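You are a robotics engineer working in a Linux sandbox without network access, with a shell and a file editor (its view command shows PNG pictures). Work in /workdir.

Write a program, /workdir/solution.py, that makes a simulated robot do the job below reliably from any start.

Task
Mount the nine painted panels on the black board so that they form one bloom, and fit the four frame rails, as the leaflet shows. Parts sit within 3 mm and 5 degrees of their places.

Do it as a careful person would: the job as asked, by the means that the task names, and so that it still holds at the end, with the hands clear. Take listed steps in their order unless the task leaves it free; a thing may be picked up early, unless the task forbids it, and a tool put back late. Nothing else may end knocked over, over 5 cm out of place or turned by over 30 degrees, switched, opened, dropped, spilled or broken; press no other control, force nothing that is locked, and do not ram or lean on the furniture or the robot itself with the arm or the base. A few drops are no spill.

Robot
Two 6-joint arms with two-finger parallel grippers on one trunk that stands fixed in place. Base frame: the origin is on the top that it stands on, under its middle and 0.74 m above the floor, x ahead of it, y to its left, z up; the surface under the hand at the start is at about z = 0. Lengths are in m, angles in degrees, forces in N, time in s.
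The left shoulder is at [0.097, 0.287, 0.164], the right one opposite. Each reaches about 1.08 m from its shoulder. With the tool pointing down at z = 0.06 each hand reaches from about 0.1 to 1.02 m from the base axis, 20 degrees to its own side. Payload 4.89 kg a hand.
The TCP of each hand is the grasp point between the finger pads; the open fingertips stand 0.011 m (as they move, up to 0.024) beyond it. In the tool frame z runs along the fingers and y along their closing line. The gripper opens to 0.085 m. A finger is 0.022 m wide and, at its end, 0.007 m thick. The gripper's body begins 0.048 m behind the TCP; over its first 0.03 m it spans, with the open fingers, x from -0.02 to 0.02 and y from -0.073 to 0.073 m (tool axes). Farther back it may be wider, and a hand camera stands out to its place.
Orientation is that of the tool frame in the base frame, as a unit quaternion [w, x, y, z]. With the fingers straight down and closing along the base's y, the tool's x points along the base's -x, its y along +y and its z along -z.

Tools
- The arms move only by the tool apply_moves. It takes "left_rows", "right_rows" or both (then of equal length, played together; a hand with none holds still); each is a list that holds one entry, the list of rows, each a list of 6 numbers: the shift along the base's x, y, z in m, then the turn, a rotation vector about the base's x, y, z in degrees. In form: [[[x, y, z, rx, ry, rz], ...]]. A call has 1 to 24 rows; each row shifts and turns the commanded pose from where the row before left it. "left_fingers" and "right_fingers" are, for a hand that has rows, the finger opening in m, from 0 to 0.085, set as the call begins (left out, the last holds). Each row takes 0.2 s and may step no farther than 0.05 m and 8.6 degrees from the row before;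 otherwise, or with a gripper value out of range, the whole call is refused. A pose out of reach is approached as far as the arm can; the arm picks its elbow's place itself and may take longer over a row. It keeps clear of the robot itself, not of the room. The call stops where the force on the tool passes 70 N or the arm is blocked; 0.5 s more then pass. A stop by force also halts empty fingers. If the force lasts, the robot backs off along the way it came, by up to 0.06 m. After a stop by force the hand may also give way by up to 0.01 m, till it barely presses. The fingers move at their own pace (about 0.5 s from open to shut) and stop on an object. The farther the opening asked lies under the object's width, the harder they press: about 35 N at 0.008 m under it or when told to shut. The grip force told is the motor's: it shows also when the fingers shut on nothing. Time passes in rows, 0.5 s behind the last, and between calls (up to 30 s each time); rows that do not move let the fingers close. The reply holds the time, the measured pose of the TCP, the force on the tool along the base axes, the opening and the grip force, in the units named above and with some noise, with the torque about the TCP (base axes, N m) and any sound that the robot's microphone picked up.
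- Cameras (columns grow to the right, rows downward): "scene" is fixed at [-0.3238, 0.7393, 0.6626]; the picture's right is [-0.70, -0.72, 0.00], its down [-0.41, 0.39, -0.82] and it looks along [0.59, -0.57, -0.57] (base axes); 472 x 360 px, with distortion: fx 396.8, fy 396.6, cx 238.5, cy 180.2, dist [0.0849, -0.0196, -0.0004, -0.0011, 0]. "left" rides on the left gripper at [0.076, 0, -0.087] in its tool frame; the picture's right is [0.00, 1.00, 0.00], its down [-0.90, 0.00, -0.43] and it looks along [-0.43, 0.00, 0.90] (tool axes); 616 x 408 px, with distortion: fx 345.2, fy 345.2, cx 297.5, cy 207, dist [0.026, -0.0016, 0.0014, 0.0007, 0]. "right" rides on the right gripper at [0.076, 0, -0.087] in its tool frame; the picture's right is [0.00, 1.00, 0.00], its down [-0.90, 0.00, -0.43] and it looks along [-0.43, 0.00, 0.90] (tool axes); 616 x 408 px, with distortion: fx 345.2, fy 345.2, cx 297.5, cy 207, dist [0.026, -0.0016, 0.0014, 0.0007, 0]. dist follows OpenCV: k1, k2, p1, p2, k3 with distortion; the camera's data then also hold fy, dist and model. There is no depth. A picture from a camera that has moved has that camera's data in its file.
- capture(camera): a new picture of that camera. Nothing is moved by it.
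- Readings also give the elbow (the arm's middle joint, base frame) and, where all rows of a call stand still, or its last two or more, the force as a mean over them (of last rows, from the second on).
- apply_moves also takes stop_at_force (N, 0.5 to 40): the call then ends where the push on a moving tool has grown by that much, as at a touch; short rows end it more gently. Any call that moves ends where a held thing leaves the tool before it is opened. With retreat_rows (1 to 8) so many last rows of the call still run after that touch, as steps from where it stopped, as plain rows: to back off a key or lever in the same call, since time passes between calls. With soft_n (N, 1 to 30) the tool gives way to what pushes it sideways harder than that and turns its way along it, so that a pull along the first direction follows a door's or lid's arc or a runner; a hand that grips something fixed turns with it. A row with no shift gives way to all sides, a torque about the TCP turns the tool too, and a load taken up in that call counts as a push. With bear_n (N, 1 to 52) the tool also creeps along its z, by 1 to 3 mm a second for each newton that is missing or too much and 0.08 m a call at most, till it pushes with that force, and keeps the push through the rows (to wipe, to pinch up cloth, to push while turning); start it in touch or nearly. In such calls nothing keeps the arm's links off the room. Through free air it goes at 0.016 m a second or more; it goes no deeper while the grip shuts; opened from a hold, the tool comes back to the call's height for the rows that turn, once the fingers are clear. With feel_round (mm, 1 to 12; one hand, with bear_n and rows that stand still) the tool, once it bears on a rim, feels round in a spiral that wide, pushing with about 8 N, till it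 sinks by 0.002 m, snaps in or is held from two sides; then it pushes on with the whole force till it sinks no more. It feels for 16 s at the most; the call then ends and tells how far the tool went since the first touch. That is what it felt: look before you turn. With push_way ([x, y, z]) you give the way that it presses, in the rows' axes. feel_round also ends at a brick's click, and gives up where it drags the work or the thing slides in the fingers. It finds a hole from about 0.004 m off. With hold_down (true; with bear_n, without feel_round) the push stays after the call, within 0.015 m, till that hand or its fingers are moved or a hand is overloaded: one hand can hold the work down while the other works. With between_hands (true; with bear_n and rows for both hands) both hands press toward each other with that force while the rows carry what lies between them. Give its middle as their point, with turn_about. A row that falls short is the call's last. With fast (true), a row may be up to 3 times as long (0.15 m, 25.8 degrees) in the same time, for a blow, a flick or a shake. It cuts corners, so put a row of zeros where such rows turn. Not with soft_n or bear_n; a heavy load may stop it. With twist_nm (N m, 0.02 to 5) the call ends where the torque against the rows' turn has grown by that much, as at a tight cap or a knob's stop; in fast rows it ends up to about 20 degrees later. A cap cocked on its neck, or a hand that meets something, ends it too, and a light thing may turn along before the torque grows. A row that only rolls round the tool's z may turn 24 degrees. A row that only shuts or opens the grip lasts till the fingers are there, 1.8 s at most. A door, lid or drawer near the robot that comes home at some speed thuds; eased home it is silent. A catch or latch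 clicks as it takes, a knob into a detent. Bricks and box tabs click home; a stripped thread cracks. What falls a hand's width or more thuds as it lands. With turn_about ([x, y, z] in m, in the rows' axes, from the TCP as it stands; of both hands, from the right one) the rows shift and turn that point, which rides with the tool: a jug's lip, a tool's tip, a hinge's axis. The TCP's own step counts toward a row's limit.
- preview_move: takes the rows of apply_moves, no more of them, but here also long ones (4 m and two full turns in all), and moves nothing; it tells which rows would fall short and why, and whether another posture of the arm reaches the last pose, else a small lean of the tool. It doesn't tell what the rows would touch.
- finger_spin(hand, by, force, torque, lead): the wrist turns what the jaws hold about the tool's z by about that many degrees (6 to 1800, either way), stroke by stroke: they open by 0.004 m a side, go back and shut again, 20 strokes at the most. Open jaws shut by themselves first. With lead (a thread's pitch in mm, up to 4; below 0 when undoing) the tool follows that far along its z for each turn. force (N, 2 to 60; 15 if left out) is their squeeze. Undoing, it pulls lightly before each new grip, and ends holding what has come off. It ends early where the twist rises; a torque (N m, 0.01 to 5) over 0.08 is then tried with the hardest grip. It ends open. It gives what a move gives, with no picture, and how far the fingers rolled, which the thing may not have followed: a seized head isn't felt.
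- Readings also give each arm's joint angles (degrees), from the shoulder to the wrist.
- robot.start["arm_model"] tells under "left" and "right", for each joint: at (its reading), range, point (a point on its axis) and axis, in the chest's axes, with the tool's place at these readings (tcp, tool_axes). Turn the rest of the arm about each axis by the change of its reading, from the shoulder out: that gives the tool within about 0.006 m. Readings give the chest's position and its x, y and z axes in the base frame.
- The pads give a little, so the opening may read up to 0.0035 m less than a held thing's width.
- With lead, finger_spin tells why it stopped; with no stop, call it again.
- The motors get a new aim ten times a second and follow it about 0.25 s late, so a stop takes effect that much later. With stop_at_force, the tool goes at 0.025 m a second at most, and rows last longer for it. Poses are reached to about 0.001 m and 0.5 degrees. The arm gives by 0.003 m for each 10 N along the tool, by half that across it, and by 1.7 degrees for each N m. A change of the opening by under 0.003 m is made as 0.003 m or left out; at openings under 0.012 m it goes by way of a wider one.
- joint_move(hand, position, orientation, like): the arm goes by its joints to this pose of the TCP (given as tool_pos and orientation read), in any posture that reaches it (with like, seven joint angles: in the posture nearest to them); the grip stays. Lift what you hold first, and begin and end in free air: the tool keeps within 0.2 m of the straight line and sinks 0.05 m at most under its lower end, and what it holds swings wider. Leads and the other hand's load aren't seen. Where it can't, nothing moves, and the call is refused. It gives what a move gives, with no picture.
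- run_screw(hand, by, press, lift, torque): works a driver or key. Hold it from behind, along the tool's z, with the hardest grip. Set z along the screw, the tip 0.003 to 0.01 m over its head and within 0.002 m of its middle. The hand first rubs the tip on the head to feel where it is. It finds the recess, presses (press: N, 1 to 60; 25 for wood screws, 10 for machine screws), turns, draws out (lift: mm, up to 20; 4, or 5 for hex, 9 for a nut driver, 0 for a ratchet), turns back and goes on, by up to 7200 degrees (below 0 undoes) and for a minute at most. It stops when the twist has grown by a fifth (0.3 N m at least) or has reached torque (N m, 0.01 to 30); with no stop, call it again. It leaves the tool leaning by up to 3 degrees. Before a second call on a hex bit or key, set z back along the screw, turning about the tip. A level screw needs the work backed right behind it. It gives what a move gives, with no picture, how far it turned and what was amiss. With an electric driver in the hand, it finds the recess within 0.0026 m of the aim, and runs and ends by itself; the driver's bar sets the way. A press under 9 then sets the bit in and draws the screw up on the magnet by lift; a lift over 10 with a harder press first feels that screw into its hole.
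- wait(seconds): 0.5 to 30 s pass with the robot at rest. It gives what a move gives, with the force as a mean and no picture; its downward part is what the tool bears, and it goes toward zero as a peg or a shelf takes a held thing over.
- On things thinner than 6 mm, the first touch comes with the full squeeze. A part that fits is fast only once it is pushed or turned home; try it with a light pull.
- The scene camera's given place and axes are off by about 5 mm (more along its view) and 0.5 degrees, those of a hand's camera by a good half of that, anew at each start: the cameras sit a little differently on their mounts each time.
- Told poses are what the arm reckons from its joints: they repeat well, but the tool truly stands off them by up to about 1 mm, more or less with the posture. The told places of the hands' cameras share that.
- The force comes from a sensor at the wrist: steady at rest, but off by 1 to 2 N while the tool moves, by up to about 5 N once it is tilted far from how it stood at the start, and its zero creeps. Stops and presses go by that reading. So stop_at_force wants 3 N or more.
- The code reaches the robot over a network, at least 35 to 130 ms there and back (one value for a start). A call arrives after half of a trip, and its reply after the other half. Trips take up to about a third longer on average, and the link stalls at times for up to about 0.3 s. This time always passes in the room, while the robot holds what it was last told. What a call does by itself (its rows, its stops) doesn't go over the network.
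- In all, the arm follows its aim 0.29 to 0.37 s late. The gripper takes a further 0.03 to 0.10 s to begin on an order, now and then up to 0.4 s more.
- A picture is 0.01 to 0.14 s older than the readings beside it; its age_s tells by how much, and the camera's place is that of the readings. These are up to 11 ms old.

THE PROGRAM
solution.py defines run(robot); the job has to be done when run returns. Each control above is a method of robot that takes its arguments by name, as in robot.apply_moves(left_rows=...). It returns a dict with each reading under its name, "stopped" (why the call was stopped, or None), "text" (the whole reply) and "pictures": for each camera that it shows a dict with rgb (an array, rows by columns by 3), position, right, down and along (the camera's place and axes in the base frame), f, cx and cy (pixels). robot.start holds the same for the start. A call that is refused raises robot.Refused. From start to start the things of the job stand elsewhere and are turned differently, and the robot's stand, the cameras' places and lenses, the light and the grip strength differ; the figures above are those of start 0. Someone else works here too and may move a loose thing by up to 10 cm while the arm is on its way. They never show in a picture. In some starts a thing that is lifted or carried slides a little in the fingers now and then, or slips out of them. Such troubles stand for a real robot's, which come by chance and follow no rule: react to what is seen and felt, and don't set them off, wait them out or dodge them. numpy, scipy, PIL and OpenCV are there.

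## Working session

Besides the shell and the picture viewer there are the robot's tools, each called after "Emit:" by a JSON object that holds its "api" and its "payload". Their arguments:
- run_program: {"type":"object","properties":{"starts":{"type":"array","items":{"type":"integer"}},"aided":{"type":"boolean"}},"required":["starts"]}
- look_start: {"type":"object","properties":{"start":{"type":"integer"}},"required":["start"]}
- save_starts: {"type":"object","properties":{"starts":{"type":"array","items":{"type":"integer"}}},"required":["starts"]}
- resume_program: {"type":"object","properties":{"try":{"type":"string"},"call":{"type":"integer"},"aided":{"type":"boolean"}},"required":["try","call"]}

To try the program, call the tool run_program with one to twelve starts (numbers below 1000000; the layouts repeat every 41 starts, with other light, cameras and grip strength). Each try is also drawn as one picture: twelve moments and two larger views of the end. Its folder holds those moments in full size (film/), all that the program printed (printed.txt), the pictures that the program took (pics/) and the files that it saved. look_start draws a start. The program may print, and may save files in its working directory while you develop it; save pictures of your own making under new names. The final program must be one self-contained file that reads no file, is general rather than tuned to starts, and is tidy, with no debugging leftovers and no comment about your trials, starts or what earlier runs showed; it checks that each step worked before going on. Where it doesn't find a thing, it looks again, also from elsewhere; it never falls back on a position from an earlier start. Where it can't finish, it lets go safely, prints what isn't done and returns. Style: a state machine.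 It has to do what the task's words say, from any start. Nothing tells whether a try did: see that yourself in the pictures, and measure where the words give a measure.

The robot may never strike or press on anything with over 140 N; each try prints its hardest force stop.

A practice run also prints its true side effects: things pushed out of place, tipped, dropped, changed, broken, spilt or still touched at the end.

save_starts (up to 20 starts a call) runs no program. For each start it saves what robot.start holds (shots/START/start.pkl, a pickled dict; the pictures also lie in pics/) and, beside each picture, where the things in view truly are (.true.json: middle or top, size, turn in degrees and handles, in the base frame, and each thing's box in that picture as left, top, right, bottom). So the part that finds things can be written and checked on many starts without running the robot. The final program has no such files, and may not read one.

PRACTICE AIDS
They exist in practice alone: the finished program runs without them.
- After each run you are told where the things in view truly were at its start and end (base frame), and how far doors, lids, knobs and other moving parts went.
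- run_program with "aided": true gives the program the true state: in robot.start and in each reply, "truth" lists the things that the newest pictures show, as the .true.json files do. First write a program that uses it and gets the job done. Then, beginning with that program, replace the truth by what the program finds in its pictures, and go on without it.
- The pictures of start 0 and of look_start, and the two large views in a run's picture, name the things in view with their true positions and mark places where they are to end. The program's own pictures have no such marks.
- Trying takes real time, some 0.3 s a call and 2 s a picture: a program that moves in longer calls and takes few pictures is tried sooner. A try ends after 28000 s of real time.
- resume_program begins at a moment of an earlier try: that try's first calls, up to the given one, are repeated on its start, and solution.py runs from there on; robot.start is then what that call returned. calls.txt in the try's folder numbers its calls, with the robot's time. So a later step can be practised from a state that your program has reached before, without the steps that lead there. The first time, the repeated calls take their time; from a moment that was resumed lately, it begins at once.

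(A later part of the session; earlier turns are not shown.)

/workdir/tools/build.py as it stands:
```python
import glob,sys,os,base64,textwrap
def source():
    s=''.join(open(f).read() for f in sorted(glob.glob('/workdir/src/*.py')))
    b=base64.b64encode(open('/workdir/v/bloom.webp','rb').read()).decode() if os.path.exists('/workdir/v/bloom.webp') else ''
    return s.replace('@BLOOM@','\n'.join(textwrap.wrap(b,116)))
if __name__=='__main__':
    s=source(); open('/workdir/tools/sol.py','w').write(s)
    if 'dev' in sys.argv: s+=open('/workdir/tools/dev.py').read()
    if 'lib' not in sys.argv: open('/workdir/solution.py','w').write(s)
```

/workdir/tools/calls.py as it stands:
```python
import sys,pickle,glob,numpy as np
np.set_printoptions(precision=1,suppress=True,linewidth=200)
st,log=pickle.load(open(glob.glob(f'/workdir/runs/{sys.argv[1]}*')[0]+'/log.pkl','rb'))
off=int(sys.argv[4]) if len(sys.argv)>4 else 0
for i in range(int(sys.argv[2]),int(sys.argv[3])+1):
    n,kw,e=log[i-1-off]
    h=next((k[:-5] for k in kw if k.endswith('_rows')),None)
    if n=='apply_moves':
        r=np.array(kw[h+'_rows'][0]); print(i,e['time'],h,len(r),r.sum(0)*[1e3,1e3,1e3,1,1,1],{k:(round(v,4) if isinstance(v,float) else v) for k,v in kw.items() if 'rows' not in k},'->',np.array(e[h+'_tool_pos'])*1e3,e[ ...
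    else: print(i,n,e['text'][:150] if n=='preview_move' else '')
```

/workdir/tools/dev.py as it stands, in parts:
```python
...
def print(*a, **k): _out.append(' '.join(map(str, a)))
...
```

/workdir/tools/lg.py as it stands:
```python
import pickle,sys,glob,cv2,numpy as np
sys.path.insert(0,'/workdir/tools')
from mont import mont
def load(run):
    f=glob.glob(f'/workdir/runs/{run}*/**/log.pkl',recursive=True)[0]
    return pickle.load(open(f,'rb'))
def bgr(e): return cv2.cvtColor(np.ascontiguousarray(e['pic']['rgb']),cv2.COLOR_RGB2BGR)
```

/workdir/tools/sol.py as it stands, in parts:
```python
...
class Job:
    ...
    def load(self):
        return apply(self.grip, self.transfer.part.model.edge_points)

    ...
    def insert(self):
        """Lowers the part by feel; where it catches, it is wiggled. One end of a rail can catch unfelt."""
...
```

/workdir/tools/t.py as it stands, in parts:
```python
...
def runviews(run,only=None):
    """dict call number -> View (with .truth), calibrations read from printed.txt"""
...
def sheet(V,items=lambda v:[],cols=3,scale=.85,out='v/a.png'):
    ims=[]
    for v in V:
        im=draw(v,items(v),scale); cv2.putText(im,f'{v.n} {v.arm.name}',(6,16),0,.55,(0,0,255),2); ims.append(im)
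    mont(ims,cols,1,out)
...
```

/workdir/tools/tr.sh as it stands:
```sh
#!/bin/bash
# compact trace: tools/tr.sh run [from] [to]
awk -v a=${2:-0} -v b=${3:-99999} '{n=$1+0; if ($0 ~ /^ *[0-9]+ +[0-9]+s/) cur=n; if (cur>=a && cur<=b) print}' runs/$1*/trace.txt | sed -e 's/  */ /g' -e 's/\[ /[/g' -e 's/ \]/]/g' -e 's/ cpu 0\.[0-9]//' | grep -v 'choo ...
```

```bash
cd /workdir && tools/tr.sh 015_start4 295 | grep -v "align>insert\|grasp>lift" | head -64; grep -B4 -A4 "met something" runs/015_start5/trace.txt | cut -c1-170
```

```text
 307 508s insert>check_entry dz 3.1 calls 2 F [-0.7 0.1 -0.7]
 309 510s check_entry>release slid [0. -0.1 -0.2] [0.1 0.1 0.1] rel 0.003 | off [0.1 -0.2 3.3] [-0.2 0.1 -0.2] max 0.7 3.5 err [0.2 -0.4 -0.7] -0.3 tilt 0.2/0
 314 521s verify>choose left short rail err [0.1 0. -0.3] -0.1 tilt 0.2/0 | off [0. -0.7 -0.3] [-0.3 -0.1 179.9] max 0.9 0.1
 319 521s plan>approach right long rail at [0.381 -0.2 0.011] w 0.018 tilt 0 cost 1.4 open 0.040 out 0.000 rel 0.0055 SEAT
 319 527s approach>grasp err [-0.4 0.1 -0.3] 0.2 tilt 0.0/0
 333 564s insert>check_entry dz 7.6 calls 6 F [0.6 -2.6 26.3]
 339 566s check_entry>release slid [-0.4 -0.2 0.6] [-0. 1. 0.2] rel 0.0055 | off [0.9 -0. 6.6] [1.5 -0.1 -0.] max 1.0 9.6 err [-0.1 -1.3 0.6] -0.1 tilt 1.5/3
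release: the right arm did not get through: out of reach
 343 570s recover>let_go 
 343 572s let_go>choose 
 344 572s choose>seek far long rail try 1
 344 575s cpu 1.6 seek>choose missing 
plan: no way to take long rail to its seat
 347 575s recover>let_go 
 347 575s let_go>choose 
 347 575s choose>seek near long rail try 0
 347 608s cpu 1.4 seek>choose missing 
plan: no way to take long rail to its seat
 350 608s recover>let_go 
 350 608s let_go>choose 
 350 608s choose>seek far long rail try 4
 350 640s cpu 1.4 seek>choose missing 
plan: no way to take long rail to its seat
 353 640s recover>let_go 
 353 640s let_go>choose 
 353 640s choose>seek near long rail try 3
 353 672s cpu 1.4 seek>choose missing 
plan: no way to take long rail to its seat
 356 672s recover>let_go 
 356 672s let_go>choose 
 356 672s choose>seek far long rail try 7
 356 705s cpu 1.3 seek>choose missing 
 359 705s choose>verify far long rail try 8
long rail doesn't sit in its seat
 359 719s verify>press far long rail err [-0.5 0.7 -1.] -0.1 tilt 1.3/3 | off [0.4 2. 5.] [1.2 0.4 -0.] max 2.3 7.4
 366 741s press>verify 
long rail doesn't sit in its seat
 374 755s verify>press far long rail err [0.1 0.9 -1.2] -0.3 tilt 2.7/3 | off [1.1 2.2 4.8] [1.1 -2.5 -0.3] max 3.2 7.3
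 381 777s press>verify 
 389 781s verify>choose far long rail err [0.2 -0.7 -0.5] -0.2 tilt 0.2/0 | off [0.2 0.6 -0.5] [-0. 0.2 -0.1] max 0.8 -0.4
 392 781s cpu 1.4 plan>approach right long rail at [0.304 -0.342 0.011] w 0.018 tilt 20 cost 4.0 open 0.040 out 0.006 rel 0.003 SEAT
 392 789s approach>grasp err [-0.2 -0.5 -0.] -0.1 tilt 0.0/0
 408 816s insert>check_entry dz 3.0 calls 2 F [-0.3 -0.5 -1.2]
 410 817s check_entry>release slid [-0.1 -0.2 -0.1] [-0.1 0.2 0.2] rel 0.003 | off [-0.2 0.9 3.1] [-0.1 0.3 0.1] max 1.0 3.4 err [-0.2 -0.2 -0.9] 0.0 tilt 0.3/1
 415 828s verify>choose near long rail err [-0.1 -0.4 -0.6] 0.2 tilt 0.2/0 | off [-0.2 0.8 -0.6] [-0. -0.2 0.2] max 1.0 -0.5
 420 828s choose>inspect near long rail try 7
 420 850s cpu 2.7 inspect>verify 
 430 853s verify>choose left short rail err [-0.4 -0.3 -1.4] -0.0 tilt 2.2/0 | off [-0.5 1. -1.4] [2.2 0.1 0.] max 1.5 -0.9
 433 853s choose>inspect left short rail try 2
 433 870s cpu 2.9 inspect>verify 
 442 873s verify>choose left short rail err [0.4 -0. 0.4] 0.0 tilt 2.7/0 | off [0.3 1.2 0.4] [2.7 0.4 0.] max 1.8 1.6
 445 873s choose>inspect left short rail try 3
 445 895s cpu 2.7 inspect>verify 
 455 899s verify>choose left short rail err [-0.4 -0.4 -1.6] 0.0 tilt 2.1/0 | off [-0.5 0.8 -1.6] [2.1 -0.3 0.] max 1.3 -0.8
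 458 899s choose>inspect left short rail try 4
 458 915s cpu 2.4 inspect>verify 
 467 919s verify>choose left short rail err [-0.2 0.2 -1.3] -0.0 tilt 3.0/0 | off [-0.3 1.5 -1.3] [3. -0.1 -0.] max 2.1 -0.5
 470 919s choose>inspect left short rail try 5
 470 936s cpu 3.0 inspect>verify 
 479 940s verify>choose left short rail err [-0.4 -0.3 -1.5] -0.1 tilt 2.0/0 | off [-0.5 1. -1.5] [2. -0.4 -0.] max 1.5 -0.3
 482 940s choose>inspect left short rail try 6
 482 956s cpu 2.4 inspect>verify 
 491 960s verify>choose left short rail err [0.7 -0. 0.6] 0.0 tilt 2.4/0 | off [0.6 1.2 0.6] [2.4 -0. 0.1] max 1.9 1.0
 494 960s choose>inspect left short rail try 7
 291   486s cpu 1.3 verify>choose right short rail err [-0.4 -0.1 -3.3] -0.0 tilt 1.0/0 | off [-0.6 -0.  -3.3] [-0.   1.  -0.1] max 0.8 -1.5
 293   486s cpu 0.0 choose>plan left short rail try 1
 293   486s cpu 0.4 plan>approach right short rail at [ 0.339 -0.249  0.011] w 0.018 tilt 0 cost 1.4 open 0.032 out 0.000 rel 0.0055 SEAT
 293   491s cpu 1.5 approach>grasp err [-0.4 -0.  -0.4] 0.0 tilt 0.0/0
grasp: the fingers met something on the way down to short rail
 300   496s cpu 0.0 recover>let_go 
 300   498s cpu 0.0 let_go>choose 
 301   498s cpu 0.0 choose>seek left short rail try 1
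 301   538s cpu 7.7 seek>choose missing 
```

```bash
cd /workdir && python3 tools/calls.py 015_start3 96 100 | cut -c1-250; python3 tools/calls.py 015_start5 297 300 | cut -c1-250;  python3 tools/calls.py 015_start4 331 344 | grep -v "wait\|capture"| cut -c1-230; cat > /tmp/c.py <<'E'
import sys; sys.path.insert(0,'/workdir/tools')
from t import *
V=[list(runviews('015_start3',range(93,98)).values())[0],list(runviews('015_start5',range(294,299)).values())[0],list(runviews('015_start4',range(339,342)).values())[0]]
sheet(V,scale=.8)
E
python3 /tmp/c.py
```

```text
96 wait 
97 capture 
98 195.1 left 5 [  0.3   0.7 -48.9  -0.2  -0.1  -0.1] {'left_fingers': 0.065} -> [161.6 227.1  53. ] [-0.081, 0.346, 0.934, 0.028] F [0.3, -0.5, 0.7] T [0.06, 0.05, 0.0] w 0.0653 0.1  []
99 196.7 left 5 [  0.3  -0.5 -25.9   0.3  -0.    0.4] {'stop_at_force': 7} -> [162.7 225.7  36.5] [-0.082, 0.343, 0.935, 0.027] F [0.3, -0.7, 0.8] T [0.03, 0.04, 0.0] w 0.0656 1.1 stopped in row 5 (left hand): the force on the tool changed by as much
100 198.4 left 5 [ 0.   0.  68.5  0.   0.   0. ] {} -> [161.6 226.  104.9] [-0.083, 0.342, 0.935, 0.03] F [0.3, -0.3, -0.6] T [0.06, 0.07, -0.01] w 0.0653 0.0  []
297 wait 
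298 capture 
299 494.7 right 5 [  0.7  -0.5 -50.1   0.2   0.1   0. ] {'right_fingers': 0.032} -> [ 295.2 -249.    57.1] [0.0, 0.0, 1.0, 0.003] F [0.6, -0.9, -0.7] T [0.14, 0.08, 0.02] w 0.0317 0.0  []
300 496.2 right 5 [ -0.6  -0.1 -25.4  -0.3  -0.    0. ] {'stop_at_force': 7} -> [ 295.3 -248.7   45.2] [-0.001, 0.0, 1.0, 0.004] F [1.2, -1.1, 1.2] T [0.18, 0.04, 0.03] w 0.0317 0.1 stopped in row 4 (right hand): the force on the tool changed by as m
332 542.4 right 3 [ 2.4  0.7  0.5  0.2  0.  -0.6] {} -> [431.4  74.6  97.4] [-0.002, 0.71, 0.705, -0.002] F [-0.9, 0.1, -1.3] T [-0.01, -0.11, 0.03] w 0.0179 38.6  []
333 543.7 right 3 [ -0.5  -0.4 -29.2   0.1   0.    0.3] {} -> [430.9  74.4  68.9] [-0.002, 0.71, 0.705, -0.002] F [-0.4, 0.5, -0.6] T [-0.05, -0.04, 0.03] w 0.0179 39.1  []
334 546.0 right 8 [ -0.   -0.2 -22.2   0.1   0.    0.3] {'stop_at_force': 12} -> [430.9  73.9  49.4] [0.002, 0.708, 0.706, -0.004] F [-2.0, -0.6, 6.5] T [-0.37, -0.07, -0.04] w 0.0179 38.2  []
335 551.5 right 24 [-0.  -0.  -1.5  0.   0.   0. ] {} -> [431.7  74.3  49.2] [0.002, 0.708, 0.706, -0.003] F [-0.8, -0.1, 8.8] T [-0.33, -0.07, -0.06] w 0.0179 39.1  []
336 552.5 right 1 [-0.8 -0.1 -2.5  0.5  0.3  0. ] {'stop_at_force': 12} -> [431.6  74.1  49. ] [-0.002, 0.707, 0.707, 0.001] F [0.6, -0.9, 15.1] T [-0.36, -0.14, -0.16] w 0.0179 38.8  []
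337 558.0 right 24 [-0.  -0.  -1.5  0.   0.   0. ] {} -> [431.6  74.2  48.9] [-0.005, 0.707, 0.707, 0.001] F [0.0, -1.4, 17.8] T [-0.22, -0.14, 0.01] w 0.0179 38.8  []
338 558.9 right 1 [-0.7 -0.  -2.2 -0.4  0.  -0.2] {'stop_at_force': 12} -> [431.4  74.2  48.9] [-0.005, 0.707, 0.707, 0.002] F [2.1, -1.5, 21.6] T [-0.1, -0.12, 0.05] w 0.0179 38.8  []
339 564.4 right 24 [-0.  -0.  -1.5  0.   0.   0. ] {} -> [431.3  74.4  48.8] [-0.005, 0.707, 0.707, 0.002] F [0.6, -2.6, 26.3] T [-0.1, -0.1, 0.02] w 0.0179 39.2  []
342 568.6 right 4 [0. 0. 0. 0. 0. 0.] {'right_fingers': 0.0225} -> [430.8  74.6  49.2] [-0.005, 0.707, 0.707, 0.002] F [-0.7, 0.1, -0.1] T [-0.03, -0.08, 0.03] w 0.0228 0.0  []
343 570.0 right 3 [ 0.  0. 30.  0.  0.  0.] {} -> [428.7  73.5  66.8] [-0.007, 0.707, 0.707, -0.002] F [-0.6, 0.1, -1.0] T [-0.05, -0.05, 0.02] w 0.0228 0.0  []
344 571.5 right 4 [ 0.   0.  38.2  0.   0.   0. ] {} -> [428.5  73.8 105.5] [-0.007, 0.707, 0.707, -0.002] F [-0.6, 0.1, -0.5] T [-0.04, -0.07, 0.02] w 0.0228 0.0  []
```

View /workdir/v/a.png

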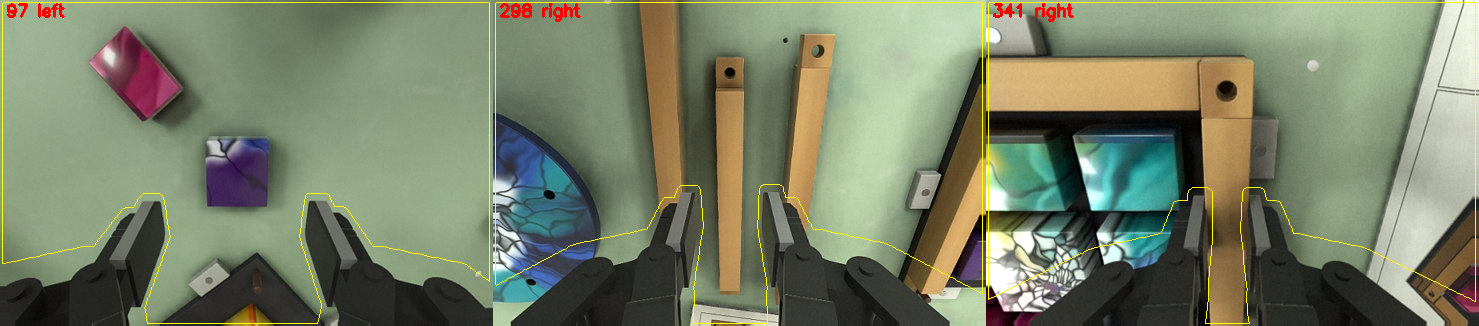

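```bash
cd /workdir && python3 - <<'E'
import pickle,numpy as np
for run,a,b,p in (('015_start3',90,112,(0.16,0.228)),('015_start5',292,315,(0.339,-0.249))):
    st,log=pickle.load(open(f'runs/{run}/log.pkl','rb'))
    for i,(n,kw,e) in enumerate(log,1):
        if n=='capture' and a<=i<=b: print(run,i,[(t['name'][:7],t['centre'],t['yaw']) for t in e['truth'] if np.hypot(*(np.array(t['centre'][:2])-p))<0.11 and t['centre'][2]<0.0125])
E
cat tools/fake.py; cat tools/fakeall.sh
```

```text
015_start3 92 [('painted', [0.16, 0.228, 0.009], -41.0), ('painted', [0.069, 0.221, 0.009], -1.0)]
015_start3 97 [('painted', [0.16, 0.228, 0.009], -41.0), ('painted', [0.069, 0.221, 0.009], -1.0)]
015_start3 103 [('painted', [0.139, 0.181, 0.009], -46.0), ('painted', [0.069, 0.221, 0.009], -1.0)]
015_start3 110 [('painted', [0.139, 0.181, 0.009], -46.0), ('painted', [0.069, 0.221, 0.009], -1.0)]
015_start5 293 [('long fr', [0.332, -0.197, 0.011], 0.0), ('short f', [0.339, -0.249, 0.011], 0.0), ('long fr', [0.283, -0.292, 0.011], -2.0)]
015_start5 298 [('long fr', [0.332, -0.197, 0.011], 0.0), ('short f', [0.339, -0.249, 0.011], 0.0), ('long fr', [0.283, -0.292, 0.011], -2.0)]
015_start5 304 [('long fr', [0.332, -0.197, 0.011], 0.0), ('short f', [0.265, -0.234, 0.011], -3.0), ('long fr', [0.283, -0.292, 0.011], -2.0)]
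015_start5 307 [('long fr', [0.332, -0.197, 0.011], 0.0), ('short f', [0.265, -0.234, 0.011], -3.0), ('long fr', [0.283, -0.292, 0.011], -2.0)]
015_start5 311 [('long fr', [0.332, -0.197, 0.011], 0.0), ('short f', [0.265, -0.234, 0.011], -3.0), ('long fr', [0.283, -0.292, 0.011], -2.0)]
015_start5 315 [('long fr', [0.332, -0.197, 0.011], 0.0), ('short f', [0.265, -0.234, 0.011], -3.0), ('long fr', [0.283, -0.292, 0.011], -2.0)]
# kinematic stand-in for the robot: checks planning only (scene filled from saved truth)
from t import *
import sol, types
BOARDS={2:(.332,-.07),8:(.332,.53),9:(.332,.03),17:(.332,.43),21:(.332,-.07),24:(.332,-.07),30:(.332,-.07),33:(.332,.53)}
def layout(k,rng=None):
    allt={}
    for kk in (k,k+41,k+82):
        for f in glob.glob(f'/workdir/shots/{kk}/pics/*.true.json'):
            for t in json.load(open(f))['things']: allt[t['name'],tuple(t['centre'])]=t
    TT=tthings(allt.values())
    if not any(m is BOARD for m,f in TT): TT.append((BOARD,flat_pose(*BOARDS[k],0,0)))
    b=[f for m,f in TT if m is BOARD][0]
    if not any(m is CLOCK for m,f in TT): TT.append((CLOCK,shifted(b,[.005,-.46,0])))
    if not any(m is LEAF for m,f in TT): TT.append((LEAF,shifted(b,[.3,0,0])))
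    rng=rng or np.random.default_rng(k)
    def put(m):
        while True:
            f=flat_pose(rng.uniform(.02,.6),b[1,3]+(rng.uniform(-.1,.48) if m.patterned else rng.uniform(-.38,-.1)),m.half[2],rng.uniform(-180,180) if m.patterned else rng.normal(0,6))
            P=apply(f,m.edge_points)
            if min(s.at(g).distance(P).min() for mm,g in TT for s in mm.solids)>(.02 if m.patterned else .006) and min(norm(P[:,:2]-[.06,y]).min() for y in(.42,-.42))>.12 and norm(P[:,:2]).min()>.09: return f
    for m in list(PAN.values())+[SHORT,LONG]:
        while sum(mm is m for mm,f in TT)<(1 if m.patterned else 2): TT.append((m,put(m)))
    return TT
class Fake:
    class Refused(Exception): pass
    def __init__(s,k):
        s.start=start(k); s.p={h:Arm(h,s.start).pose for h in('left','right')}; s.w={'left':.085,'right':.085}; s.rows=0; s.job=None
    def apply_moves(s,**kw):
        h='left' if 'left_rows' in kw else 'right'
        for r in kw[h+'_rows'][0]:
            assert norm(np.array(r[:3]))<=.05 and norm(np.array(r[3:]))<=8.6,r
            p=s.p[h][:3,3]+r[:3]; s.p[h]=pose(turn=r[3:])@s.p[h]; s.p[h][:3,3]=p; s.rows+=1
        if h+'_fingers' in kw:
            s.w[h]=kw[h+'_fingers']; T=s.job.transfer
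            if T and abs(s.w[h]-T.grasp.width+SQUEEZE)<1e-6: s.w[h]=T.grasp.width
        r={'stopped':None}
        for h,p in s.p.items(): r.update({h+'_tool_pos':p[:3,3].copy(),h+'_orientation':np.roll(Rotation.from_matrix(p[:3,:3]).as_quat(),1),h+'_width':s.w[h],h+'_grasp_force':0,h+'_contact_force':[0,0,0]})
        return r
    def preview_move(s,**kw): return {'text':'every row is in reach'}
def simulate(k,TT=None,verbose=False):
    TT=TT or layout(k); R=Fake(k); J=Job(R); R.job=J; S=J.scene; out=[]
    def fill(things):
        for m,f in TT:
            for t in things:
                if t.model.name==m.name and t.frame is None: t.frame=f.copy(); t.missing=False; break
    def look(arm): return types.SimpleNamespace(tool=arm.pose.copy(),arm=arm)
    def observe(view):
        fill([S.board,S.leaflet,S.clock]+S.parts) if S.board.frame is None else None
        for p in S.parts: p.missing=False
    def calibrate(arm):
        spots = apply(S.board.frame, grid((-0.04, 0.04), (-0.05, 0.05), (BOARD_TOP,)))
        found = [J.hands.free_viewpoints(arm, spot, (0.2, 0.27), (10.0, 25.5, 38.0)) for spot in spots]
        tools, slants = (np.concatenate(column) for column in zip(*found))
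        n=sum(J.hands.go_and_look([(arm,t)]) is not None for t in in_touring_order(arm, varied(tools, np.abs(slants - 25.5) / 40, 6)))
        if n<6: out.append(f'cal{arm.name[0]}{n}')
        if n>=3: arm.board=S.board.frame
        return []
    J.hands.look=look; S.observe=observe; J.hands.calibrate=calibrate; J.measure_grip=lambda *a:None
    sol.polish=lambda v,m,f,*a:f; sol.refine=lambda v,m,f,*a,**k:(f,1)
    plan=J.planner.plan
    def p(part,seat):
        T=plan(part,seat)
        if T: out.append(f"{T.arm.name[0].upper()}{T.part.model.name[-1] if T.part.model.patterned else T.part.model.name[0]}"+(f"t{np.degrees(np.arccos(-T.grasp.tool[2,2])):.0f}" if T.grasp.tool[2,2]>-.999 else '')+(f'o{norm(T.way_out)*1000:.0f}' if norm(T.way_out) else '')+('' if T.seat else '~')+('!' if T.grasp.cost-np.degrees(np.arccos(-T.grasp.tool[2,2]))/10>3.9 else ''))
        return T
    J.planner.plan=p
    msgs=[]; sol.print=lambda *a:msgs.append(' '.join(map(str,a)))
    t=time.time(); J.run()
    print(k,S.board.frame[:2,3],f'{time.time()-t:.0f}s rows {R.rows}',' '.join(out),[m for m in msgs if 'All panels' not in m][:5],flush=True)
    return J
if __name__=='__main__':
    for k in map(int,sys.argv[1:]): simulate(k)
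cd /workdir; export OMP_NUM_THREADS=1; python3 tools/build.py lib
(timeout 550 python3 tools/fake.py $(seq 0 2 40) > v/f0.txt 2>&1 &  sleep 3; timeout 550 python3 tools/fake.py $(seq 1 2 40) > v/f1.txt 2>&1; wait); sort -n v/f0.txt v/f1.txt | cut -c1-260
```

```bash
cd /workdir; wc -l src/*.py tools/*
```

```text
   148 src/a_geometry.py
   158 src/b_models.py
   360 src/c_vision.py
   182 src/d_arm.py
   221 src/e_scene.py
   229 src/f_motion.py
   276 src/g_grasps.py
   420 src/h_job.py
     1 tools/NOTES.md
    31 tools/atlas.py
    62 tools/ba1.py
    38 tools/base.py
     9 tools/build.py
    23 tools/cal1.py
    16 tools/cal2.py
    10 tools/calls.py
    72 tools/dev.py
    12 tools/ed.py
    71 tools/fake.py
     2 tools/fakeall.sh
    44 tools/fitcap.py
    22 tools/geo.py
    31 tools/inhand.py
    22 tools/inhand2.py
    17 tools/kin.py
     7 tools/lg.py
    16 tools/mont.py
    31 tools/probe.py
    30 tools/score1.py
    24 tools/score2.py
    38 tools/score3.py
  2030 tools/sol.py
    75 tools/t.py
     3 tools/tr.sh
     4 tools/x.py
  4735 total
```

```bash
cd /workdir; cat src/h_job.py
```

```text
# ---------------------------------------------------------------- the state machine

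SQUEEZE = 0.011                         # the fingers are told to shut this far under a part's width
TRIES_PER_SEAT, MISSES_PER_GRASP, PRESSES_PER_TRY, MOST_SETBACKS = 8, 3, 2, 40
SEATED_BESIDE, SEATED_ABOVE = 0.0025, 0.0022


def seat_error(model, frame, seat_frames):
    """How far a part's corners are, at the most, beside and above those of its seat."""
    corners = grid(*np.c_[-model.half, model.half])
    errors = [apply(frame, corners) - apply(seat_frame, corners) for seat_frame in seat_frames]
    error = min(errors, key=lambda error: norm(error).max())
    return norm(error[:, :2]).max(), error[:, 2].max()


class Job:
    """Each state is a method that does one step, checks it, and returns the next state."""

    def __init__(self, robot):
        arms = [Arm(name, robot.start) for name in ("left", "right")]
        self.robot = robot
        self.scene = Scene(arms)
        self.hands = Hands(robot, arms, self.scene)
        self.planner = Planner(self.hands, self.scene)
        self.seat = self.part = self.transfer = None
        self.first_grip = self.grip = None      # the held part's pose in the tool frame: as taken, and now
        self.aim = None                         # the tool pose that has the held part at its goal
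        self.watcher = None                     # the arm that stands over the seat, if any
        self.misses = self.presses = self.setbacks = 0

    def run(self):
        state = self.rise
        while state is not None:
            try:
                state = state()
            except (Setback, self.robot.Refused) as trouble:
                print(f"{state.__name__}: {trouble}")
                self.setbacks += 1
                given_up = state == self.finish or self.setbacks > MOST_SETBACKS + 3
                state = None if given_up else self.let_go if state in (self.lift, self.recover) else self.recover
        undone = [seat.name for seat in self.scene.seats if seat.part is None]
        print("Not done: " + ", ".join(undone) if undone else "All panels and rails are seated.")

    # Finding things

    def rise(self):
        for arm in self.hands.arms:
            self.hands.move_straight(arm, at_height(arm.pose, max(arm.pose[2, 3], TALLEST + 0.05)), MAX_OPENING)
        return self.find_board

    def find_board(self):
        """Looks along the table for the board, and for the leaflet that stands behind it."""
        scene, views = self.scene, []
        for x, y in ((0.3, 0.2), (0.3, -0.05), (0.3, 0.45), (0.3, 0.7), (0.3, -0.3)) * 2:
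            if scene.board.missing:
                views += self.observe(np.array([x, y, 0]), 0.45, views)
        if scene.board.missing:
            print("The board is nowhere to be seen.")
            return self.finish
        for side in (0, 0.12, -0.12) * 2:
            if scene.leaflet.missing:
                views += self.observe(scene.board.frame[:3, 3] + [0.18, side, 0], 0.47, views)
        if scene.leaflet.missing:
            print("The leaflet is nowhere to be seen, so the hands can't come down safely.")
            return self.finish
        return self.calibrate

    def calibrate(self):
        for arm in self.hands.arms[::-1]:
            if arm.board is None:
                for view in self.hands.calibrate(arm):
                    self.scene.observe(view)
        return self.survey

    def survey(self):
        """Looks round the board till all parts are found, and past the rails for the clock face."""
        middle, views = self.scene.board.frame[:3, 3], []
        for offset in ((0, -0.3), (0, 0.3), (-0.2, 0.12), (0.17, 0.28), (-0.17, 0.38), (-0.16, -0.2), (0.13, -0.25)):
            if (offset[1] > 0) in [part.model.patterned for part in self.scene.loose() if part.missing]:
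                views += self.observe(middle + (*offset, 0), 0.36, views)
        for aside in (-0.4, -0.45, -0.35):
            if self.scene.clock.missing:
                views += self.observe(middle + (0, aside, 0), 0.36, views)
        return self.choose

    def observe(self, target, distance, earlier):
        view = self.hands.look_at(target, distance, earlier)
        if view is None:
            return []
        self.scene.observe(view)
        return [view]

    def seek(self):
        """Looks for a missing part: round where it was, then all round the board."""
        middle, views = self.scene.board.frame[:3, 3], []
        places = middle + grid((-0.19, 0, 0.17), (-0.32, -0.12, 0.08, 0.26, 0.42), (0,))
        if self.part.frame is None:
            places = places[np.argsort(places[:, 1] * (-1 if self.part.model.patterned else 1))]
        else:
            last = self.part.frame[:3, 3] * [1, 1, 0]
            places = np.vstack([last, last, last + circle(0.08, 0, 4), places[np.argsort(norm(places - last))]])
        for place in places:
            views += self.observe(place, 0.27, views)
            if not self.part.missing:
                return self.choose
        self.seat.tries += TRIES_PER_SEAT // 2
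        raise Setback(f"{self.part.model.name} is nowhere to be seen")

    # Taking a part

    def seat_frames(self, seat):
        return [self.scene.board.frame @ place for place in seat.places]

    def choose(self):
        """Takes the next empty seat in the leaflet's order, and a part for it; one that has tumbled goes first."""
        empty = [seat for seat in self.scene.seats if seat.part is None]
        if not empty:
            return self.inspect
        due = [seat for seat in empty if seat.step == empty[0].step and seat.tries < TRIES_PER_SEAT]
        if not due or self.setbacks > MOST_SETBACKS:
            return self.finish

        def urgency(pair):
            seat, part = pair
            distance = 9 if part.frame is None else norm(part.frame[:3, 3] - self.seat_frames(seat)[0][:3, 3])
            return seat.tries // 3, not part.tumbled, seat.rank, distance

        pairs = [(seat, part) for seat in due for part in self.scene.loose() if part.model is seat.model]
        self.seat, self.part = min(pairs, key=urgency)
        if self.part.missing:
            return self.seek
        self.seat.tries += 1
        beside, _ = seat_error(self.part.model, self.part.frame, self.seat_frames(self.seat))
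        return self.verify if beside < 0.004 and self.presses < PRESSES_PER_TRY else self.plan

    def plan(self):
        self.transfer = self.planner.plan(self.part, self.seat)
        if self.transfer is None:
            self.part.missing = True
            self.seat.tries += 2
            raise Setback(f"no way to take {self.part.model.name} to its seat")
        return self.approach

    def approach(self):
        """Brings the hand over the part and looks whether it is still there."""
        hands, transfer = self.hands, self.transfer
        arm, part = transfer.arm, transfer.part
        if arm.board is not None:
            self.scene.set_board(arm.board)
        planned = part.frame
        hovers = self.planner.hovers(transfer)
        hands.make_way(arm, hovers, transfer.opening)
        start, legs = arm.pose, []
        for hover in hovers:
            tool = shifted(hover, -HOVER * UP)
            legs += hands.route(arm, start, hover, hands.other(arm).pose, transfer.opening) or [hover[None]]
            if not hands.in_reach(arm, legs + [tool[None]]):
                self.planner.refused.append((arm, tool))
                return self.plan
            start = hover
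        hands.travel(arm, hovers[0], transfer.opening)
        view = hands.look(arm)
        self.scene.observe(view)
        if not part.missing:
            self.scene.confirm(view, part)
        if part.missing:
            return self.choose
        shift, turn = gap_between(planned, part.frame)
        pick = self.planner.pick(arm, part, transfer.grasp)
        if shift > 0.02 or turn > 12 or pick is None:
            return self.choose
        transfer.opening, transfer.way_out = pick
        return self.grasp

    def grasp(self):
        hands, transfer = self.hands, self.transfer
        arm, part = transfer.arm, transfer.part
        tool = part.frame @ transfer.grasp.tool
        above, near = shifted(tool, 0.045 * UP), shifted(tool, 0.026 * UP)
        hands.follow(arm, [line(arm.pose, above), line(above, near)], transfer.opening)
        if hands.feel_towards(arm, tool, 7, 0.006):
            raise Setback(f"the fingers met something on the way down to {part.model.name}")
        hands.set_fingers(arm, transfer.grasp.width - SQUEEZE)
        if not self.holds():
            raise Setback(f"the fingers did not close on {part.model.name}")
        self.scene.held, self.misses, self.presses = part, 0, 0
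        self.first_grip = self.grip = inverse(arm.pose) @ part.frame
        return self.lift

    def holds(self):
        return -0.0055 < self.transfer.arm.opening - self.transfer.grasp.width < 0.003

    def check_hold(self):
        if not self.holds():
            raise Setback(f"{self.transfer.part.model.name} has left the fingers")

    def load(self):
        return apply(self.grip, self.transfer.part.model.edge_points)

    def raised(self, tool):
        """The tool pose straight above this one at which the held part is carried; a long one may droop."""
        height = CLOCK_HEIGHTS[1] + 0.008 + 0.17 * self.transfer.part.model.half[0]
        return shifted(tool, (height - apply(tool, self.load())[:, 2].min()) * UP)

    def lift(self):
        arm, way_out = self.transfer.arm, self.transfer.way_out
        if norm(way_out) > 0:
            self.hands.move_straight(arm, shifted(arm.pose, 0.0025 * UP))
            if self.hands.feel_towards(arm, shifted(arm.pose, way_out), 8):
                raise Setback("the part met something on its way out")
        self.hands.move_straight(arm, self.raised(arm.pose))
        self.check_hold()
        return self.carry

    # Setting it in

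    def goal_frame(self):
        transfer = self.transfer
        return transfer.goal if transfer.seat is None else self.scene.board.frame @ transfer.goal

    def held_grasp(self):
        return Grasp(inverse(self.grip), self.transfer.grasp.width, 0)

    def carry(self):
        self.hands.travel(self.transfer.arm, self.raised(self.goal_frame() @ inverse(self.grip)), load=self.load())
        self.check_hold()
        return self.align

    def measure_grip(self):
        """Looks where the part now sits in the fingers; tells whether it has moved much."""
        part, before = self.transfer.part, self.grip
        view = self.hands.look(self.transfer.arm)
        self.check_hold()
        grip, score = find_in_hand(view, part.model, self.first_grip, self.grip)
        if score < 0.35:
            raise Setback(f"what the hand holds doesn't look like {part.model.name}")
        self.grip = grip
        shift, turn = gap_between(before, grip)
        return shift > 0.004 or turn > 5

    def align(self):
        """Measures the part in the hand and brings it just over its goal."""
        hands, transfer = self.hands, self.transfer
        arm, seat = transfer.arm, transfer.seat
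        has_moved = self.measure_grip()
        release = self.planner.release_at(arm, transfer.part, self.held_grasp(), self.goal_frame())
        self.aim = self.goal_frame() @ inverse(self.grip)
        if has_moved:
            self.misses += 1
            hands.move_straight(arm, self.raised(arm.pose))
        if seat is not None:
            self.aim = shifted(self.aim, rotate(self.scene.board.frame, 0.0006 * np.array(seat.outward)))
        if np.isinf(self.planner.strain(arm, self.aim[None])[0]) and gap_between(self.first_grip, self.grip)[1] > 2:
            raise Setback(f"{transfer.part.model.name} has swung too far in the fingers")
        hands.move_straight(arm, self.raised(self.aim))
        if has_moved and self.misses <= MISSES_PER_GRASP:
            return self.align
        transfer.release = EARLY_RELEASES[-1] if release is None else release
        hands.move_straight(arm, shifted(self.aim, (0.015 if transfer.part.model.patterned else 0.027) * UP))
        return self.insert

    def insert(self):
        """Lowers the part by feel; where it catches, it is wiggled. One end of a rail can catch unfelt."""
        hands, transfer = self.hands, self.transfer
        arm, low = transfer.arm, shifted(self.aim, (transfer.release or -0.0015) * UP)
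        for _ in range(3):
            hands.feel_towards(arm, low, 12, 0.003)
            self.check_hold()
            if transfer.seat is None:
                return self.release
            caught = arm.pose[2, 3] - self.aim[2, 3] > transfer.release + 0.002
            if caught or not transfer.part.model.patterned:
                hands.wiggle(arm, self.goal_frame(), 0.0015 * caught)
            if not caught:
                break
        return self.check_entry

    def check_entry(self):
        """Looks whether the part is far enough in to be let go."""
        arm, part, seat = self.transfer.arm, self.transfer.part, self.transfer.seat
        self.measure_grip()
        frame = arm.pose @ self.grip
        beside, above = seat_error(part.model, frame, [self.goal_frame()])
        if beside < 0.003 and above < seat.entry + 0.0015 and (frame - self.goal_frame())[2, 3] < seat.entry - 0.003:
            return self.release
        self.misses += 1
        if self.misses > MISSES_PER_GRASP:
            raise Setback(f"{part.model.name} won't go in")
        self.hands.move_straight(arm, self.raised(arm.pose))
        return self.align

    def release(self):
        hands, transfer = self.hands, self.transfer
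        arm, part = transfer.arm, transfer.part
        hands.set_fingers(arm, transfer.grasp.width + 2 * RELEASE_PLAY + 0.0005)
        part.frame, part.tumbled, part.detail, self.scene.held = self.goal_frame(), False, 0, None
        hands.move_straight(arm, shifted(arm.pose, 0.03 * UP))
        hands.move_straight(arm, shifted(arm.pose, (HOVER - 0.03) * UP), MAX_OPENING)
        if transfer.seat is None:
            return self.choose
        self.watcher = arm
        return self.verify

    def sits(self, view, part, seat):
        """Whether the picture shows the part in its seat. If it shows it elsewhere, that is noted."""
        frames = self.seat_frames(seat)
        nearest = min(frames, key=lambda frame: gap_between(frame, part.frame)[1])
        frame, score = self.scene.fit_in_seat(view, part, nearest)
        beside, above = seat_error(part.model, frame, frames)
        if score > FOUND:
            part.note(frame, view)
        return score > STILL_THERE and beside < SEATED_BESIDE and above < SEATED_ABOVE

    def verify(self):
        """Looks whether the part sits in its seat, and again from elsewhere if it seems not to."""
        part, seat, views = self.part, self.seat, []
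        part.missing = True
        for _ in range(3):
            if self.watcher is None:
                view = self.hands.look_at(self.seat_frames(seat)[0][:3, 3], 0.17 + part.model.half[0], views)
            else:
                view, self.watcher = self.hands.look(self.watcher), None
            if view is None:
                break
            views.append(view)
            if self.sits(view, part, seat):
                seat.part, part.tumbled, part.missing, self.presses = part, False, False, 0
                self.scene.observe(view)
                return self.choose
            if not part.missing and len(views) > 1:
                break
        print(f"{part.model.name} doesn't sit in its seat")
        part.tumbled = True
        self.presses += 1
        beside, above = seat_error(part.model, part.frame, self.seat_frames(seat))
        on_seat = not part.missing and beside < 0.004 and above < seat.entry + 0.003
        return self.press if on_seat and self.presses <= PRESSES_PER_TRY else self.choose

    def press(self):
        """Works a part that stands proud of its seat down with the shut fingertips."""
        hands, seat_frame = self.hands, self.seat_frames(self.seat)[0]
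        choice = self.planner.press_for(self.part.model, seat_frame)
        if choice is None:
            return self.choose
        arm, tool = choice
        hands.travel(arm, shifted(tool, 0.05 * UP), 0.0)
        hands.move_straight(arm, shifted(tool, (self.seat.entry + 0.005) * UP))
        for _ in range(2):
            hands.feel_towards(arm, shifted(tool, -0.003 * UP), 6, 0.003)
            hands.wiggle(arm, seat_frame, 0.0025)
        hands.feel_towards(arm, shifted(tool, -0.005 * UP), 14, 0.003)
        hands.move_straight(arm, shifted(tool, HOVER * UP))
        return self.verify

    def inspect(self):
        """Looks over the finished work; a part that is no longer in its seat is taken up again."""
        doubtful, views = list(self.scene.seats), []
        for _ in range(3):
            target = np.mean([self.seat_frames(seat)[0][:3, 3] for seat in doubtful], 0)
            view = self.hands.look_at(target, 0.3, views)
            if view is None:
                break
            views.append(view)
            doubtful = [seat for seat in doubtful if not self.sits(view, seat.part, seat)]
            if not doubtful:
                break
        for seat in doubtful if views else []:
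            self.seat, self.part, seat.part = seat, seat.part, None
            seat.tries += 1
            return self.verify if seat.tries < TRIES_PER_SEAT else self.finish
        return self.finish

    # After a setback

    def recover(self):
        """Takes a part that is still held to a free spot on the table."""
        transfer = self.transfer
        if self.scene.held is None or transfer.seat is None or not self.holds():
            return self.let_go
        self.hands.move_straight(transfer.arm, self.raised(transfer.arm.pose))
        spot = self.planner.spot_for(transfer.arm, transfer.part, self.held_grasp())
        if spot is not None:
            transfer.goal, transfer.seat = spot, None
            return self.carry
        spot = self.planner.spot_for(transfer.arm, transfer.part, transfer.grasp)
        if spot is not None:
            self.hands.travel(transfer.arm, self.raised(spot @ transfer.grasp.tool), load=self.load())
        return self.let_go

    def let_go(self):
        """Lowers what is held till it rests, opens the fingers, and gets the hands clear."""
        hands, part = self.hands, self.scene.held
        if part is not None:
            arm = self.transfer.arm
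            if self.holds():
                fingertips = apply(arm.pose, hand_balls(arm.opening)[0])[:, 2].min()
                hands.feel_towards(arm, shifted(arm.pose, (0.006 - fingertips) * UP), 12, 0.003)
            part.frame, part.tumbled, self.scene.held = arm.pose @ self.grip, True, None
        if self.transfer is not None:
            arm = self.transfer.arm
            self.transfer.part.missing = self.transfer.part in self.scene.loose()
            if arm.opening < self.transfer.grasp.width + 2 * RELEASE_PLAY:
                hands.set_fingers(arm, self.transfer.grasp.width + 2 * RELEASE_PLAY + 0.0005)
        for arm in hands.arms:
            if arm.pose[2, 3] < HOVER + 0.02:
                hands.move_straight(arm, at_height(arm.pose, HOVER + 0.03))
        self.transfer = self.watcher = None
        return self.find_board if self.scene.leaflet.missing else self.choose

    def finish(self):
        for arm in self.hands.arms:
            if arm.pose[2, 3] < 0.2:
                self.hands.park(arm)
        return None


def run(robot):
    Job(robot).run()
```

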